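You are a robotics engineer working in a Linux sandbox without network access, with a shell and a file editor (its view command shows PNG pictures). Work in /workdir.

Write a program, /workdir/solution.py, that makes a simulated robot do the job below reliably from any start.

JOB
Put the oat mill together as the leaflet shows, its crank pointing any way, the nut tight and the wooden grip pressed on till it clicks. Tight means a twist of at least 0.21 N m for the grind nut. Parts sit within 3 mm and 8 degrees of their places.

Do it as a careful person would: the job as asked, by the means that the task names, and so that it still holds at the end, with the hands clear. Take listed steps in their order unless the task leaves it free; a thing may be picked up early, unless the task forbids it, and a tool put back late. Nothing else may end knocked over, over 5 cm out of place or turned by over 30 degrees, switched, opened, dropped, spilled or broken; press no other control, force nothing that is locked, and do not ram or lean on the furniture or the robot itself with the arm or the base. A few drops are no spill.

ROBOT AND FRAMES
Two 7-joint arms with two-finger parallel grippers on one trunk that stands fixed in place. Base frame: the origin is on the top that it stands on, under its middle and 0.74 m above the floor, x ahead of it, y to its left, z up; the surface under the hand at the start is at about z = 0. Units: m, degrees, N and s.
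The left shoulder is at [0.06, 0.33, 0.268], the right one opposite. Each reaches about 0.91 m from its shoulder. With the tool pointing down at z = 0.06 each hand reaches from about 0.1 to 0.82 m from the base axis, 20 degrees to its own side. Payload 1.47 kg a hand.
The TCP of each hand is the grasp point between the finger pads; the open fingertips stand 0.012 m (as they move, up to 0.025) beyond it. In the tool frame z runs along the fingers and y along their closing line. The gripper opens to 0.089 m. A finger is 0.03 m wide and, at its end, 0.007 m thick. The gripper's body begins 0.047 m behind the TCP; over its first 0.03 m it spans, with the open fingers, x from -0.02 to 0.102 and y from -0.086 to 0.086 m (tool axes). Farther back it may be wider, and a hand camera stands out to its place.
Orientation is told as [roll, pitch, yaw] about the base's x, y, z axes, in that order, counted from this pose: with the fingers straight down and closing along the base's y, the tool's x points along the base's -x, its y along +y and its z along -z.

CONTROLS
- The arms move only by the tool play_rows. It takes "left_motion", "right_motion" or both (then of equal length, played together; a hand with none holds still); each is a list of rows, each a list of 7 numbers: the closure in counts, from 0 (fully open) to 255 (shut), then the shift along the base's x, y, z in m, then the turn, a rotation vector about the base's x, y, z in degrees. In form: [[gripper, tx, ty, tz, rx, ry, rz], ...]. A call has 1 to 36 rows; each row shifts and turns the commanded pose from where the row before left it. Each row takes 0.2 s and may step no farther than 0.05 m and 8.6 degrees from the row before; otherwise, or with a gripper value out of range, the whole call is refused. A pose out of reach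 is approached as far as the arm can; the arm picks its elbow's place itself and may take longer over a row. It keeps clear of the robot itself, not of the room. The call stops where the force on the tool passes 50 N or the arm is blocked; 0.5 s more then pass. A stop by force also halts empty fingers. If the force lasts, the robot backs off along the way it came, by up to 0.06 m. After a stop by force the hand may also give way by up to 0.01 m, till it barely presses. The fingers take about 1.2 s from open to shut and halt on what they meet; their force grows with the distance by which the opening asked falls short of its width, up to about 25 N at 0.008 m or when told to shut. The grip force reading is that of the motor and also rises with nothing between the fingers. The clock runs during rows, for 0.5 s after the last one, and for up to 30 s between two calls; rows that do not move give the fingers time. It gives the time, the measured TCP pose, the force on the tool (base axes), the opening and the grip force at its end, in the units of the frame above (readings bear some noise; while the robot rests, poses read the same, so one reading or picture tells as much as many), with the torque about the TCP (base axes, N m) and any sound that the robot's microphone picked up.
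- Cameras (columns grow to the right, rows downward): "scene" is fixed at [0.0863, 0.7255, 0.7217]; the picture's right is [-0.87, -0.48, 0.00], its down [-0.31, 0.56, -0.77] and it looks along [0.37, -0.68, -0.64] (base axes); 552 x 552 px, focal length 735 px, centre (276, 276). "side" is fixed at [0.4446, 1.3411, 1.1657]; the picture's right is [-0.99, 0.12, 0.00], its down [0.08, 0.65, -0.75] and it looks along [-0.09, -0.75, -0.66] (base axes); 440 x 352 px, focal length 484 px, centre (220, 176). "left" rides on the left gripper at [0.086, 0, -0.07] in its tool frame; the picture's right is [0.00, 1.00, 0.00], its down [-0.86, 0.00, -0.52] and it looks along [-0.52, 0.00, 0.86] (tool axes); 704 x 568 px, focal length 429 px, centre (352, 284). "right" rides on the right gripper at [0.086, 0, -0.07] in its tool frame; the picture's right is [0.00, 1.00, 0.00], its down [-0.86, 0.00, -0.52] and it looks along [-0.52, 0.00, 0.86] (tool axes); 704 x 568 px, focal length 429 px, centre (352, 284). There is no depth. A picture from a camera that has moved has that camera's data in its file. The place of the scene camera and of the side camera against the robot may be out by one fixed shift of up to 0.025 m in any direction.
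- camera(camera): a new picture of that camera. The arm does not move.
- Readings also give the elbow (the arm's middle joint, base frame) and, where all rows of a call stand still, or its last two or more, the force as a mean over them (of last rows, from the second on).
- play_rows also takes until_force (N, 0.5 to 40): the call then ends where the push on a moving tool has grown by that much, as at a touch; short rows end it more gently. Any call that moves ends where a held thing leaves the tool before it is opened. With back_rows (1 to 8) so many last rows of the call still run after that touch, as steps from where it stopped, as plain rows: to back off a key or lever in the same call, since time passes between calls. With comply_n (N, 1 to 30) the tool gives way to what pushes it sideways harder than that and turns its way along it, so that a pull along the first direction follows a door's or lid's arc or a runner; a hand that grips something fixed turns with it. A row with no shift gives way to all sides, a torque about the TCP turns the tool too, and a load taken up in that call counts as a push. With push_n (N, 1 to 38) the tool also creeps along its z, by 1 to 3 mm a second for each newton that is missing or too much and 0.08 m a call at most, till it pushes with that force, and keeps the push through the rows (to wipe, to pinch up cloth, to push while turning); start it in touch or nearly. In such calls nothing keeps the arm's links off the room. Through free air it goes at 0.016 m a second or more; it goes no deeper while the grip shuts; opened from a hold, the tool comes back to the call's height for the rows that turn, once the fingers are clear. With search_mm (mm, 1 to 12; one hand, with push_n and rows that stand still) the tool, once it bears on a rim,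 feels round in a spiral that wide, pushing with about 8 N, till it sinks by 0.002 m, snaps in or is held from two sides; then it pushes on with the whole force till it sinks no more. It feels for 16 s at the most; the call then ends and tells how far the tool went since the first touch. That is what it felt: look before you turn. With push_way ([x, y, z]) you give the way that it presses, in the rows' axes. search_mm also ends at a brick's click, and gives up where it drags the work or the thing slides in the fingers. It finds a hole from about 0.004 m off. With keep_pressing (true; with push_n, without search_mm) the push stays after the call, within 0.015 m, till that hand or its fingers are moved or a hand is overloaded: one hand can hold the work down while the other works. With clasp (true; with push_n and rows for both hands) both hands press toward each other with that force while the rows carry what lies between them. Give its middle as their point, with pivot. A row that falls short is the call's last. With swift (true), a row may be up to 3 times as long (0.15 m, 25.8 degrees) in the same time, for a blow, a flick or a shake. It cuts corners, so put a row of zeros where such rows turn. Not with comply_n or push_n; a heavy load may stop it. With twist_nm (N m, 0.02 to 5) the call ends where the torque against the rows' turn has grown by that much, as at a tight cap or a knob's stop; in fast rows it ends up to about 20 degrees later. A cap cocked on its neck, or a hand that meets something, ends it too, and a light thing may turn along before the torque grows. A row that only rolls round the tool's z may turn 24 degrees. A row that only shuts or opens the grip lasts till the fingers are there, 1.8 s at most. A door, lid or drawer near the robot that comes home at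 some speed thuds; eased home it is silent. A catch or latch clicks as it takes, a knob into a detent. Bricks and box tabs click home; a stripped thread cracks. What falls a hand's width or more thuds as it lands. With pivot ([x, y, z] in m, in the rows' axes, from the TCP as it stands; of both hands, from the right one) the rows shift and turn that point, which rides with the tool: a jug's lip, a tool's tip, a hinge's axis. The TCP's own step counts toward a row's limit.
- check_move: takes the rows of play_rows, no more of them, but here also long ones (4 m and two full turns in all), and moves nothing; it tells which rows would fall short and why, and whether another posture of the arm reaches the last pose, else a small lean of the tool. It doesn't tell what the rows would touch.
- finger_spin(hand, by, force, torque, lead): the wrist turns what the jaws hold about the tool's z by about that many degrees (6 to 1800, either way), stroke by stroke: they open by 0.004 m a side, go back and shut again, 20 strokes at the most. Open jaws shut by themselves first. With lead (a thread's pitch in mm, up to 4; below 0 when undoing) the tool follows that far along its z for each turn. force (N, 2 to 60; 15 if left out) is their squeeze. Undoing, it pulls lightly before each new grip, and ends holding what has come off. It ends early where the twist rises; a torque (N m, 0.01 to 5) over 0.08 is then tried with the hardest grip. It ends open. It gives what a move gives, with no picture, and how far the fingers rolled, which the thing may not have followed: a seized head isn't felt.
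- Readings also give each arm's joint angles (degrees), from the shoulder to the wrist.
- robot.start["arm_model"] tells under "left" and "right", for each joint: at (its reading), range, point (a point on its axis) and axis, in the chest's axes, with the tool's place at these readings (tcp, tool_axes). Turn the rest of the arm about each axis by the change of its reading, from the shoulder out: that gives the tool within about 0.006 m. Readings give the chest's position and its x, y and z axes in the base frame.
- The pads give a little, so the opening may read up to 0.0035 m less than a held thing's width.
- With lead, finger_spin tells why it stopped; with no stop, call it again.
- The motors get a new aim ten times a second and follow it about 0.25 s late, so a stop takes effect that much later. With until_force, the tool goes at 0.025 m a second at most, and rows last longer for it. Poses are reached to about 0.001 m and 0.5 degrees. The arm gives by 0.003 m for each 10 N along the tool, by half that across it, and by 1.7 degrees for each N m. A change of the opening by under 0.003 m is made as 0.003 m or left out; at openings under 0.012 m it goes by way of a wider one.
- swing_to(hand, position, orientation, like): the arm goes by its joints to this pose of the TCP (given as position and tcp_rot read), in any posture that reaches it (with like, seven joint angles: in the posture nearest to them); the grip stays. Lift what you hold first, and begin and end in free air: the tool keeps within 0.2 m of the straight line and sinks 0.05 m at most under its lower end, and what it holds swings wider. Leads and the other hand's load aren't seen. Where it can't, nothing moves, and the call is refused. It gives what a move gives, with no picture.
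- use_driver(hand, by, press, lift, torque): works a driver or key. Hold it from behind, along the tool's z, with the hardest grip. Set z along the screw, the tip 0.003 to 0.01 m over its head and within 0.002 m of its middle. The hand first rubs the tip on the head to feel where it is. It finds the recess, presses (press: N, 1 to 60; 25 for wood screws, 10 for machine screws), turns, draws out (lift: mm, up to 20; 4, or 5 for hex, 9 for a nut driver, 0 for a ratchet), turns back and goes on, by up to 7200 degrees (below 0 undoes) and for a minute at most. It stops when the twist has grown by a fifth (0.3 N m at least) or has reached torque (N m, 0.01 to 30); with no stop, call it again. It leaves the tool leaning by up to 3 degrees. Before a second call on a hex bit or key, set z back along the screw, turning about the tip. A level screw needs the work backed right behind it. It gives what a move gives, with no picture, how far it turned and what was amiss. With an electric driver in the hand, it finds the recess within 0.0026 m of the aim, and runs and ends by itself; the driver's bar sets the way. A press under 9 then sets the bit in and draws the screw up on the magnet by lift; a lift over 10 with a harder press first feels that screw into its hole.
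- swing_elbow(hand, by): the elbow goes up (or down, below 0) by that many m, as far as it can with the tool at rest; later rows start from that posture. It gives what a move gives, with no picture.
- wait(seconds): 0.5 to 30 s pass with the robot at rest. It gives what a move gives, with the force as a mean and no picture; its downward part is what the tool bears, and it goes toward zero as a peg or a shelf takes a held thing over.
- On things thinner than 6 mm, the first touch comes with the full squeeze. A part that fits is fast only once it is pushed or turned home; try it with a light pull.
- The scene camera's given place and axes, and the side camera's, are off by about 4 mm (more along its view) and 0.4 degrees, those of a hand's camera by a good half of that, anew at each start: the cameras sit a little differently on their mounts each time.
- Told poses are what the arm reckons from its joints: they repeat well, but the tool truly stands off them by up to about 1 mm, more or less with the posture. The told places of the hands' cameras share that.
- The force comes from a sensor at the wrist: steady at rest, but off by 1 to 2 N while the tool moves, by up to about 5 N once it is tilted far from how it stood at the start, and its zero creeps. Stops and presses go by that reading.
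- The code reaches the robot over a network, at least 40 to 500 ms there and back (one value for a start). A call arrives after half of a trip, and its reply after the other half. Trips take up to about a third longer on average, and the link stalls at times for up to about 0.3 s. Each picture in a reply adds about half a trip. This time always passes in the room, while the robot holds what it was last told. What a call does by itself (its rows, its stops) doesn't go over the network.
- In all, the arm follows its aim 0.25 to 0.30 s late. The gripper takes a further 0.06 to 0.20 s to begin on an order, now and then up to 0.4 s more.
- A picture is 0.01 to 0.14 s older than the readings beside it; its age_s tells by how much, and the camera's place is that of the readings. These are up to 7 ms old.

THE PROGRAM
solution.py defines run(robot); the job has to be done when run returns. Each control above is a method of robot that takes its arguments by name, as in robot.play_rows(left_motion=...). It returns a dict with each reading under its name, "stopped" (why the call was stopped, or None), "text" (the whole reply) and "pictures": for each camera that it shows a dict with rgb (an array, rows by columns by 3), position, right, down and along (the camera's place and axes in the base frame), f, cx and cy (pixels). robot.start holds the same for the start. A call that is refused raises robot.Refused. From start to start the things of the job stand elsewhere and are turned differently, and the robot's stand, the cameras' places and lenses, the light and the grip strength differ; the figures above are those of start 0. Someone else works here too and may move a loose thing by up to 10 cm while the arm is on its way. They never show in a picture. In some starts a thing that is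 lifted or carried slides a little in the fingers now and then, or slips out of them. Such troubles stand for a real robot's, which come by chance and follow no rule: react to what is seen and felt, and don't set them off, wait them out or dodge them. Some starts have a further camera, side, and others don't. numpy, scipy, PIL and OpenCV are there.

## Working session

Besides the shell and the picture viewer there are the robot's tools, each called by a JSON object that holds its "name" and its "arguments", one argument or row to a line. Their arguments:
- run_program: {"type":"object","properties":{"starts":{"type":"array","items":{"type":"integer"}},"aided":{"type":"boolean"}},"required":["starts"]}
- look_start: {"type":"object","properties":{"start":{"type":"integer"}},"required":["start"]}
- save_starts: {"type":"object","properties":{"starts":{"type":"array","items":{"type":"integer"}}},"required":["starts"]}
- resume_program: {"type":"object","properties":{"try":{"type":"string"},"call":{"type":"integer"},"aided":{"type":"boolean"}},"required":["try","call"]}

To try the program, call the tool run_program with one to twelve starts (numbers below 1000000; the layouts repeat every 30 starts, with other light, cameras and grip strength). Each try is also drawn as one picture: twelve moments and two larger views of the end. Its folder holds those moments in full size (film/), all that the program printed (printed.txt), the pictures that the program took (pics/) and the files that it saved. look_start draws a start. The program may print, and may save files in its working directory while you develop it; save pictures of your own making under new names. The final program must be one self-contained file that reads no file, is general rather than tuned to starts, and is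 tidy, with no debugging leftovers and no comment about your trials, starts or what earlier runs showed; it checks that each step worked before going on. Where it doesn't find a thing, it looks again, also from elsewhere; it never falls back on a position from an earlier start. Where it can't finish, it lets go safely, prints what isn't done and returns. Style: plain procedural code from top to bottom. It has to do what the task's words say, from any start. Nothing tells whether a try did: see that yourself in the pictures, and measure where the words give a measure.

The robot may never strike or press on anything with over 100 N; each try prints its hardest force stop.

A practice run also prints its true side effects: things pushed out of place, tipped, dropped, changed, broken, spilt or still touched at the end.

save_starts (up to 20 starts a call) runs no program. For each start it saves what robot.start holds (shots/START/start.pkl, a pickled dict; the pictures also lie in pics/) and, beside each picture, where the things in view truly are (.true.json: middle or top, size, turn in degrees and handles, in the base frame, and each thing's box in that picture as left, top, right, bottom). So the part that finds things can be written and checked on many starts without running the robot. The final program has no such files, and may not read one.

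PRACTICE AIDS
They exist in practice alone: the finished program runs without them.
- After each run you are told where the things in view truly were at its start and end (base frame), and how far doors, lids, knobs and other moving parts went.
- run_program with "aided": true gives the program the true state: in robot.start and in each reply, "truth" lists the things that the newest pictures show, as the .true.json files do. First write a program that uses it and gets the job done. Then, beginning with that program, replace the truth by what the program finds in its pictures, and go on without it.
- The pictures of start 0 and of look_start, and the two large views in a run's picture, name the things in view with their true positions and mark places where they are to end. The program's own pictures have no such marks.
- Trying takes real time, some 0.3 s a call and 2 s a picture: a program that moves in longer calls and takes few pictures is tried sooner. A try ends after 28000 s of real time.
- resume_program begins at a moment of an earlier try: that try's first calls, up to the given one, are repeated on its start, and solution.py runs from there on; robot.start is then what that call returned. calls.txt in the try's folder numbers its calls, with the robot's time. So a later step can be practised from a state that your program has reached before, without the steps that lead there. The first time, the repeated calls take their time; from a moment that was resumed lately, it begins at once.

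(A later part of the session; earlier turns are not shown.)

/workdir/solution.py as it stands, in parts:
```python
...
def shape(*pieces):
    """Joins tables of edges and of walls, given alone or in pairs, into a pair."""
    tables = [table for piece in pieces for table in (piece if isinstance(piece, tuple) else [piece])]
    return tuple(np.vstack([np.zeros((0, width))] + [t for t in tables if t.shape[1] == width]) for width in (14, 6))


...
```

View /workdir/v/a.png

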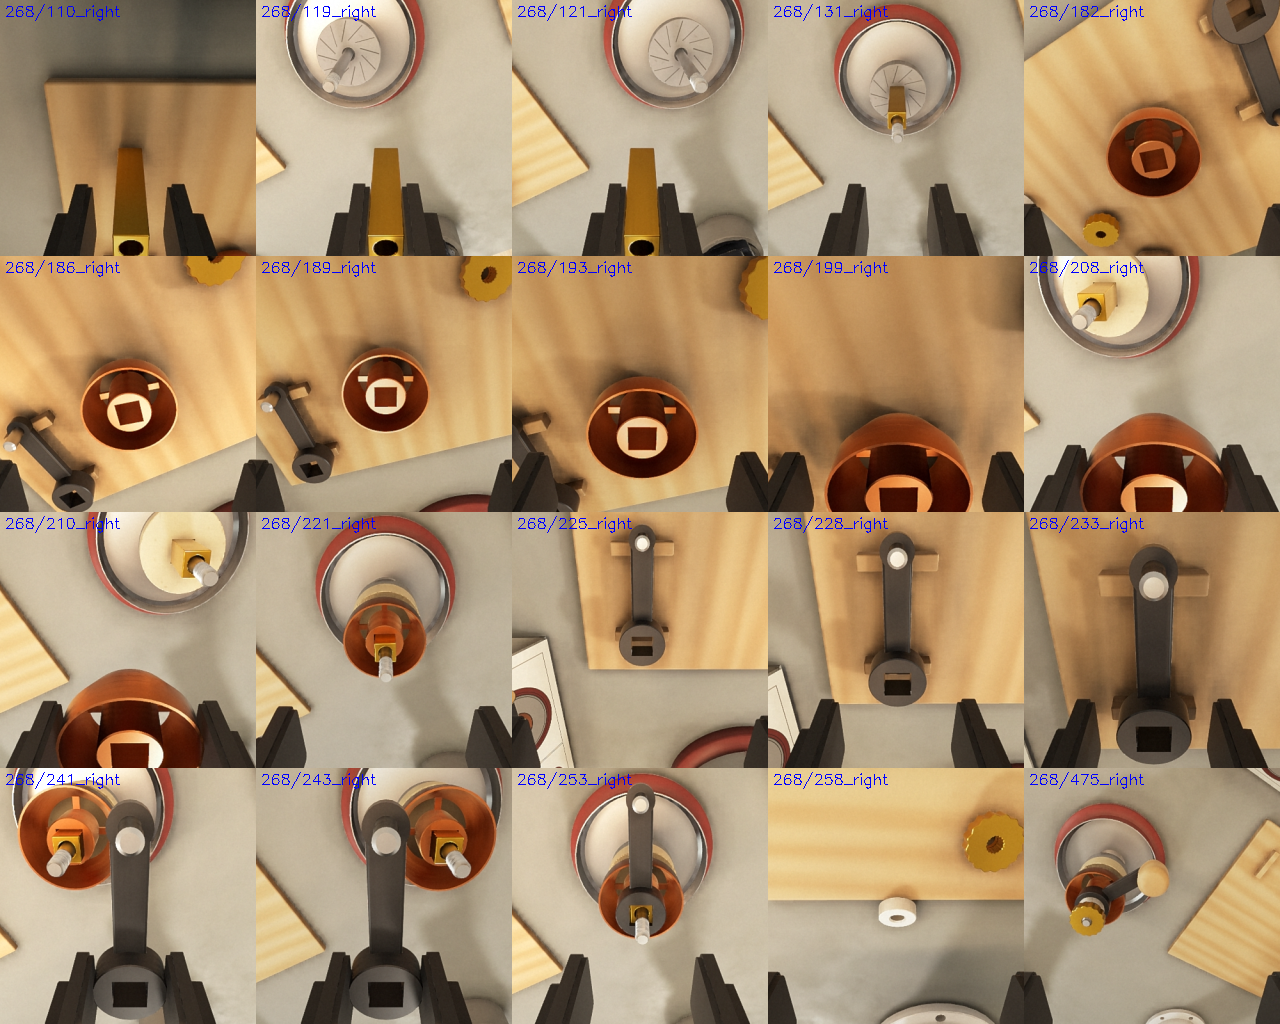

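{"name": "run_program", "arguments": {
  "starts": [274,275,276,277,278,279,280,281]
}}

```text
start 274: the program ran to its end; ended at 1069 s after 464 calls; force stops 0; side effects: none; picture: runs/053_start274/film.png
truly, at the start (base frame, m): mill stand middle [0.25, -0.053, 0.085], turned -165.0 degrees; flour pan middle [0.455, 0.273, 0.023], turned 52.0 degrees; grey bed stone middle [0.271, 0.168, 0.019], turned -170.0 degrees; square drive sleeve middle [0.418, -0.395, 0.044], turned -90.0 degrees; beige runner stone middle [0.185, 0.149, 0.011], turned 95.0 degrees; copper hopper middle [0.278, -0.24, 0.026], turned 108.0 degrees; black crank middle [0.418, -0.274, 0.033], turned -90.0 degrees; white collar middle [0.21, -0.24, 0.005], turned 107.0 degrees; grind nut middle [0.187, -0.292, 0.008], turned 21.0 degrees; wooden grip middle [0.482, -0.225, 0.016], turned -15.0 degrees; parts board middle [0.343, -0.325, 0.013], turned -90.0 degrees; oat mill leaflet middle [0.593, -0.05, 0.133], turned -90.0 degrees; parts board middle [0.352, 0.225, 0.005], turned -94.0 degrees; teal washcloth middle [0.305, -0.53, 0.023], its own corners [[0.3, -0.539, 0.003], [0.413, -0.552, 0.005], [0.354, -0.583, 0.036], [0.176, -0.557, 0.003]], 26% lying open
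truly, at the end (base frame, m): mill stand middle [0.25, -0.053, 0.085], turned -165.0 degrees; flour pan middle [0.249, -0.052, 0.031], turned -163.0 degrees; grey bed stone middle [0.249, -0.052, 0.065], turned -154.0 degrees; square drive sleeve middle [0.249, -0.052, 0.108], turned -61.0 degrees; beige runner stone middle [0.25, -0.053, 0.085], turned 119.0 degrees; copper hopper middle [0.249, -0.052, 0.112], turned 120.0 degrees; black crank middle [0.263, -0.078, 0.14], turned -62.0 degrees; white collar middle [0.25, -0.052, 0.148], turned 51.0 degrees; grind nut middle [0.25, -0.053, 0.16], turned -8.0 degrees; wooden grip middle [0.28, -0.11, 0.151], turned -63.0 degrees
The oat mill is put together.

start 275: the program ran to its end; ended at 1029 s after 397 calls; force stops 0; side effects: none; picture: runs/053_start275/film.png
truly, at the start (base frame, m): mill stand middle [0.41, -0.021, 0.085], turned -158.0 degrees; flour pan middle [0.459, 0.356, 0.023], turned -33.0 degrees; grey bed stone middle [0.235, 0.23, 0.009], turned -134.0 degrees; square drive sleeve middle [0.468, -0.345, 0.044], turned -90.0 degrees; beige runner stone middle [0.318, 0.318, 0.021], turned -91.0 degrees; copper hopper middle [0.388, -0.215, 0.026], turned -90.0 degrees; black crank middle [0.468, -0.224, 0.033], turned -90.0 degrees; white collar middle [0.235, -0.227, 0.005], turned 10.0 degrees; grind nut middle [0.262, -0.316, 0.01], turned 40.0 degrees; wooden grip middle [0.417, -0.353, 0.023], turned -137.0 degrees; parts board middle [0.392, 0.286, 0.005], turned -91.0 degrees; oat mill leaflet middle [0.634, 0.017, 0.133], turned -91.0 degrees; parts board middle [0.393, -0.275, 0.013], turned -90.0 degrees
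truly, at the end (base frame, m): mill stand middle [0.41, -0.021, 0.085], turned -159.0 degrees; flour pan middle [0.411, -0.021, 0.031], turned -93.0 degrees; grey bed stone middle [0.411, -0.02, 0.065], turned -89.0 degrees; square drive sleeve middle [0.411, -0.021, 0.107], turned -44.0 degrees; beige runner stone middle [0.411, -0.021, 0.085], turned -134.0 degrees; copper hopper middle [0.412, -0.021, 0.112], turned -134.0 degrees; black crank middle [0.432, -0.04, 0.14], turned -44.0 degrees; white collar middle [0.41, -0.021, 0.148], turned 144.0 degrees; grind nut middle [0.41, -0.021, 0.16], turned -144.0 degrees; wooden grip middle [0.459, -0.066, 0.151], turned -88.0 degrees
The oat mill is put together.

start 276: the program ran to its end; ended at 998 s after 394 calls; force stops 0; side effects: none; picture: runs/053_start276/film.png
truly, at the start (base frame, m): mill stand middle [0.35, -0.059, 0.085], turned -88.0 degrees; flour pan middle [0.337, 0.344, 0.023], turned 96.0 degrees; grey bed stone middle [0.209, 0.146, 0.015], turned 157.0 degrees; square drive sleeve middle [0.418, -0.395, 0.044], turned -90.0 degrees; beige runner stone middle [0.186, 0.23, 0.011], turned 91.0 degrees; copper hopper middle [0.285, -0.236, 0.026], turned -47.0 degrees; black crank middle [0.418, -0.274, 0.033], turned -90.0 degrees; white collar middle [0.238, -0.353, 0.015], turned -136.0 degrees; grind nut middle [0.211, -0.286, 0.009], turned -126.0 degrees; wooden grip middle [0.292, -0.372, 0.023], turned -21.0 degrees; oat mill leaflet middle [0.589, -0.074, 0.133], turned -93.0 degrees; parts board middle [0.343, -0.325, 0.013], turned -90.0 degrees; parts board middle [0.335, 0.242, 0.005], turned -83.0 degrees; teal washcloth middle [0.305, -0.53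, 0.023], its own corners [[0.3, -0.539, 0.003], [0.413, -0.552, 0.005], [0.354, -0.583, 0.036], [0.176, -0.557, 0.003]], 26% lying open
truly, at the end (base frame, m): mill stand middle [0.35, -0.059, 0.085], turned -88.0 degrees; flour pan middle [0.35, -0.059, 0.031], turned 3.0 degrees; grey bed stone middle [0.35, -0.059, 0.065], turned -143.0 degrees; square drive sleeve middle [0.35, -0.06, 0.108], turned -27.0 degrees; beige runner stone middle [0.35, -0.06, 0.085], turned 149.0 degrees; copper hopper middle [0.35, -0.06, 0.112], turned -117.0 degrees; black crank middle [0.336, -0.085, 0.14], turned -117.0 degrees; white collar middle [0.349, -0.059, 0.148], turned -166.0 degrees; grind nut middle [0.35, -0.059, 0.16], turned 144.0 degrees; wooden grip middle [0.32, -0.118, 0.151], turned -78.0 degrees; bath bomb press leaflet middle [0.592, 0.4, 0.893], turned -90.0 degrees
The oat mill is put together.

start 277: the program ran to its end; ended at 1011 s after 423 calls; force stops 0; side effects: none; picture: runs/053_start277/film.png
truly, at the start (base frame, m): mill stand middle [0.436, 0.001, 0.085], turned -4.0 degrees; flour pan middle [0.433, 0.24, 0.023], turned -170.0 degrees; grey bed stone middle [0.241, 0.278, 0.009], turned 1.0 degrees; square drive sleeve middle [0.467, -0.336, 0.044], turned -82.0 degrees; beige runner stone middle [0.318, 0.305, 0.021], turned -90.0 degrees; copper hopper middle [0.298, -0.355, 0.026], turned -10.0 degrees; black crank middle [0.45, -0.216, 0.033], turned -82.0 degrees; white collar middle [0.298, -0.217, 0.015], turned -25.0 degrees; grind nut middle [0.241, -0.24, 0.008], turned 77.0 degrees; wooden grip middle [0.4, -0.273, 0.023], turned 85.0 degrees; parts board middle [0.383, -0.277, 0.013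], turned -82.0 degrees; oat mill leaflet middle [0.637, -0.027, 0.133], turned -90.0 degrees; parts board middle [0.393, 0.275, 0.005], turned -90.0 degrees; teal washcloth middle [0.355, -0.48, 0.023], its own corners [[0.35, -0.489, 0.003], [0.463, -0.502, 0.005], [0.404, -0.533, 0.036], [0.226, -0.507, 0.003]], 26% lying open
truly, at the end (base frame, m): mill stand middle [0.436, 0.001, 0.085], turned -4.0 degrees; flour pan middle [0.437, 0.001, 0.031], turned 139.0 degrees; grey bed stone middle [0.436, 0.0, 0.065], turned -85.0 degrees; square drive sleeve middle [0.437, 0.0, 0.107], turned -31.0 degrees; beige runner stone middle [0.436, 0.001, 0.085], turned -121.0 degrees; copper hopper middle [0.436, 0.001, 0.112], turned 59.0 degrees; black crank middle [0.422, -0.025, 0.14], turned -121.0 degrees; white collar middle [0.437, 0.001, 0.148], turned -42.0 degrees; grind nut middle [0.436, 0.001, 0.16], turned -43.0 degrees; wooden grip middle [0.403, -0.057, 0.151], turned 72.0 degrees
Mishap: the wooden grip is not in the fingers
The oat mill is put together.

start 278: the program ran to its end; ended at 1097 s after 473 calls; force stops 0; side effects: none; picture: runs/053_start278/film.png
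truly, at the start (base frame, m): mill stand middle [0.201, -0.116, 0.085], turned -153.0 degrees; flour pan middle [0.347, 0.276, 0.023], turned -157.0 degrees; grey bed stone middle [0.206, 0.088, 0.019], turned 137.0 degrees; square drive sleeve middle [0.368, -0.445, 0.044], turned -90.0 degrees; beige runner stone middle [0.141, 0.224, 0.011], turned 131.0 degrees; copper hopper middle [0.298, -0.344, 0.026], turned 51.0 degrees; black crank middle [0.368, -0.324, 0.033], turned -90.0 degrees; white collar middle [0.167, -0.348, 0.011], turned 41.0 degrees; grind nut middle [0.213, -0.305, 0.018], turned -90.0 degrees; wooden grip middle [0.405, -0.435, 0.023], turned 46.0 degrees; oat mill leaflet middle [0.542, -0.143, 0.133], turned -88.0 degrees; parts board middle [0.293, -0.375, 0.013], turned -90.0 degrees; teal washcloth middle [0.255, -0.58, 0.023], its own corners [[0.25, -0.589, 0.003], [0.363, -0.602, 0.005], [0.304, -0.633, 0.036], [0.126, -0.607, 0.003]], 26% lying open; parts board middle [0.293, 0.175, 0.005], turned -90.0 degrees
truly, at the end (base frame, m): mill stand middle [0.201, -0.116, 0.085], turned -153.0 degrees; flour pan middle [0.2, -0.116, 0.031], turned 17.0 degrees; grey bed stone middle [0.201, -0.115, 0.065], turned 141.0 degrees; square drive sleeve middle [0.201, -0.115, 0.108], turned -31.0 degrees; beige runner stone middle [0.201, -0.115, 0.085], turned 149.0 degrees; copper hopper middle [0.201, -0.115, 0.112], turned 149.0 degrees; black crank middle [0.226, -0.129, 0.14], turned -30.0 degrees; white collar middle [0.201, -0.116, 0.148], turned 113.0 degrees; grind nut middle [0.201, -0.116, 0.16], turned -119.0 degrees; wooden grip middle [0.258, -0.148, 0.151], turned -49.0 degrees
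Mishap: the beige runner stone is not in the fingers
Mishap: the arm does not get over the white collar
Mishap: the arm does not get over the white collar
The oat mill is put together.

start 279: the program ran to its end; ended at 996 s after 365 calls; force stops 0; side effects: none; picture: runs/053_start279/film.png
truly, at the start (base frame, m): mill stand middle [0.424, -0.023, 0.085], turned 163.0 degrees; flour pan middle [0.423, 0.235, 0.023], turned -54.0 degrees; grey bed stone middle [0.233, 0.216, 0.009], turned 125.0 degrees; square drive sleeve middle [0.478, -0.337, 0.044], turned -92.0 degrees; beige runner stone middle [0.265, 0.304, 0.019], turned 86.0 degrees; copper hopper middle [0.36, -0.172, 0.026], turned -100.0 degrees; black crank middle [0.482, -0.216, 0.033], turned -92.0 degrees; white collar middle [0.172, -0.256, 0.005], turned -159.0 degrees; grind nut middle [0.247, -0.238, 0.008], turned -41.0 degrees; wooden grip middle [0.42, -0.207, 0.023], turned -168.0 degrees; parts board middle [0.393, 0.275, 0.005], turned -90.0 degrees; parts board middle [0.405, -0.264, 0.013], turned -92.0 degrees; oat mill leaflet middle [0.649, -0.019, 0.133], turned -90.0 degrees
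truly, at the end (base frame, m): mill stand middle [0.424, -0.023, 0.085], turned 163.0 degrees; flour pan middle [0.424, -0.023, 0.031], turned -100.0 degrees; grey bed stone middle [0.424, -0.023, 0.065], turned 155.0 degrees; square drive sleeve middle [0.425, -0.023, 0.107], turned -49.0 degrees; beige runner stone middle [0.425, -0.023, 0.085], turned 133.0 degrees; copper hopper middle [0.425, -0.023, 0.112], turned -139.0 degrees; black crank middle [0.444, -0.044, 0.14], turned -48.0 degrees; white collar middle [0.424, -0.023, 0.148], turned 170.0 degrees; grind nut middle [0.424, -0.023, 0.16], turned -20.0 degrees; wooden grip middle [0.469, -0.072, 0.151], turned -39.0 degrees
The oat mill is put together.

start 280: the program ran to its end; ended at 1051 s after 449 calls; force stops 0; side effects: none; picture: runs/053_start280/film.png
truly, at the start (base frame, m): mill stand middle [0.213, 0.055, 0.085], turned -6.0 degrees; flour pan middle [0.342, 0.35, 0.023], turned 26.0 degrees; grey bed stone middle [0.139, 0.222, 0.009], turned -88.0 degrees; square drive sleeve middle [0.368, -0.345, 0.044], turned -90.0 degrees; beige runner stone middle [0.218, 0.305, 0.021], turned -90.0 degrees; copper hopper middle [0.288, -0.215, 0.026], turned -90.0 degrees; black crank middle [0.368, -0.224, 0.033], turned -90.0 degrees; white collar middle [0.166, -0.288, 0.01], turned 75.0 degrees; grind nut middle [0.186, -0.207, 0.018], turned -90.0 degrees; wooden grip middle [0.311, -0.333, 0.023], turned 14.0 degrees; oat mill leaflet middle [0.536, -0.054, 0.133], turned -88.0 degrees; parts board middle [0.293, 0.275, 0.005], turned -90.0 degrees; parts board middle [0.293, -0.275, 0.013], turned -90.0 degrees
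truly, at the end (base frame, m): mill stand middle [0.213, 0.055, 0.085], turned -6.0 degrees; flour pan middle [0.213, 0.054, 0.031], turned -168.0 degrees; grey bed stone middle [0.212, 0.054, 0.065], turned -42.0 degrees; square drive sleeve middle [0.213, 0.054, 0.108], turned -16.0 degrees; beige runner stone middle [0.213, 0.054, 0.085], turned -107.0 degrees; copper hopper middle [0.213, 0.054, 0.112], turned -16.0 degrees; black crank middle [0.241, 0.046, 0.14], turned -17.0 degrees; white collar middle [0.213, 0.054, 0.148], turned 92.0 degrees; grind nut middle [0.213, 0.055, 0.16], turned -23.0 degrees; wooden grip middle [0.277, 0.035, 0.151], turned 87.0 degrees; bath bomb press leaflet middle [0.542, 0.45, 0.893], turned -90.0 degrees
The oat mill is put together.

start 281: the program ran to its end; ended at 979 s after 392 calls; force stops 0; side effects: none; picture: runs/053_start281/film.png
truly, at the start (base frame, m): mill stand middle [0.344, -0.071, 0.085], turned 96.0 degrees; flour pan middle [0.431, 0.265, 0.023], turned 86.0 degrees; grey bed stone middle [0.261, 0.157, 0.019], turned -123.0 degrees; square drive sleeve middle [0.418, -0.397, 0.044], turned -93.0 degrees; beige runner stone middle [0.228, 0.255, 0.021], turned 42.0 degrees; copper hopper middle [0.349, -0.431, 0.026], turned 107.0 degrees; black crank middle [0.425, -0.276, 0.033], turned -93.0 degrees; white collar middle [0.262, -0.367, 0.015], turned 103.0 degrees; grind nut middle [0.221, -0.26, 0.012], turned -83.0 degrees; wooden grip middle [0.505, -0.358, 0.013], turned 28.0 degrees; oat mill leaflet middle [0.593, -0.05, 0.133], turned -90.0 degrees; parts board middle [0.347, 0.212, 0.005], turned -87.0 degrees; parts board middle [0.347, -0.322, 0.013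], turned -93.0 degrees
truly, at the end (base frame, m): mill stand middle [0.344, -0.071, 0.085], turned 96.0 degrees; flour pan middle [0.344, -0.07, 0.031], turned 26.0 degrees; grey bed stone middle [0.344, -0.07, 0.065], turned -160.0 degrees; square drive sleeve middle [0.345, -0.071, 0.108], turned -45.0 degrees; beige runner stone middle [0.345, -0.071, 0.085], turned 44.0 degrees; copper hopper middle [0.345, -0.071, 0.112], turned -135.0 degrees; black crank middle [0.364, -0.092, 0.14], turned -47.0 degrees; white collar middle [0.344, -0.07, 0.148], turned 42.0 degrees; grind nut middle [0.344, -0.071, 0.16], turned 85.0 degrees; wooden grip middle [0.39, -0.119, 0.151], turned -159.0 degrees; bath bomb press leaflet middle [0.592, 0.4, 0.893], turned -90.0 degrees
The oat mill is put together.
```

```bash
cd /workdir && cmp solution.py runs/053_start281/solution.py && cmp solution.py runs/052_start266/solution.py && echo same && grep -H Mishap runs/052_*/printed.txt runs/053_*/printed.txt; python3 - <<'E'
import cv2,glob,numpy as np
ims=[]
for d in sorted(glob.glob('runs/052_*')+glob.glob('runs/053_*')):
    fs=sorted(glob.glob(d+'/film/*.png'))
    for f,t in ((fs[0],'start'),(fs[-1],'end')):
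        im=cv2.imread(f); h,w=im.shape[:2]; x=(w-h)//2
        im=cv2.resize(im[:,x:x+h],(240,240),interpolation=cv2.INTER_AREA)
        cv2.putText(im,d[-3:]+' '+t,(4,16),0,.5,(255,0,0),1); ims.append(im)
cv2.imwrite('v/a.png',np.vstack([np.hstack(ims[i:i+8]) for i in range(0,32,8)]))
E
```

```text
same
runs/052_start271/printed.txt:Mishap: the fingers can't get round the white collar
runs/052_start271/printed.txt:Mishap: the fingers can't get round the white collar
runs/052_start273/printed.txt:Mishap: the grind nut is not in the fingers
runs/053_start277/printed.txt:Mishap: the wooden grip is not in the fingers
runs/053_start278/printed.txt:Mishap: the beige runner stone is not in the fingers
runs/053_start278/printed.txt:Mishap: the arm does not get over the white collar
runs/053_start278/printed.txt:Mishap: the arm does not get over the white collar
```

View /workdir/v/a.png

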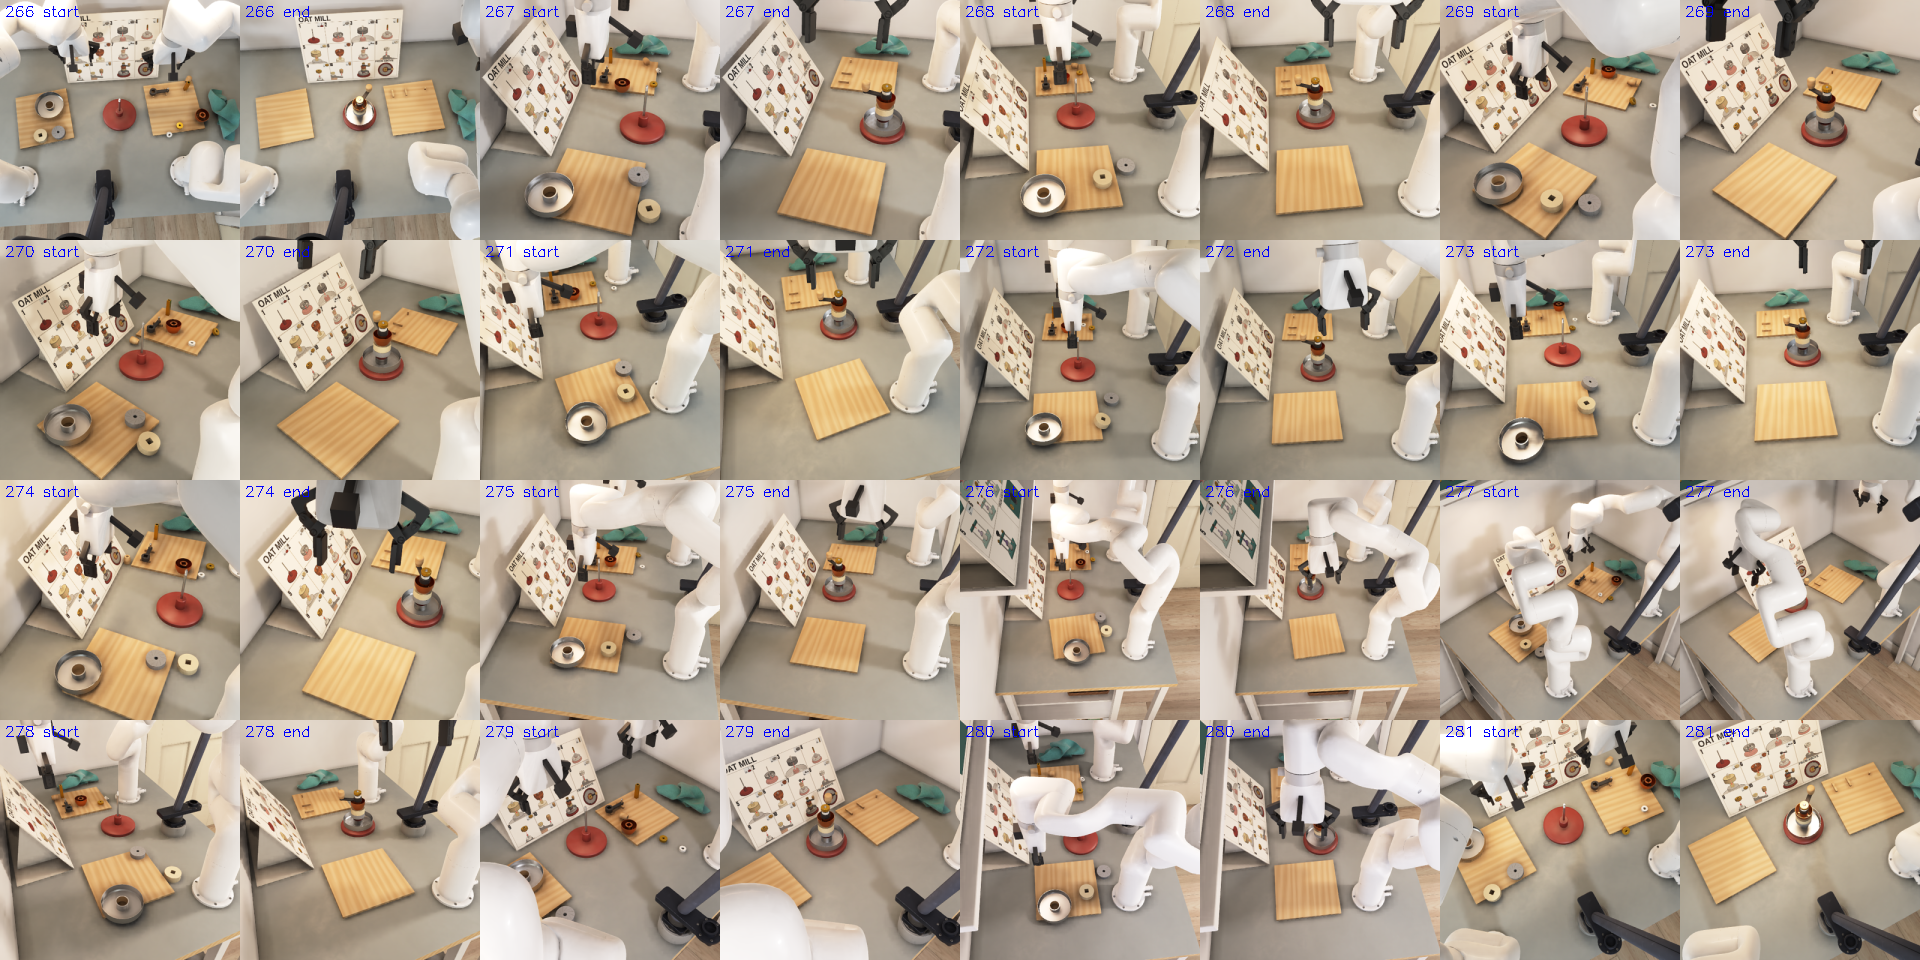

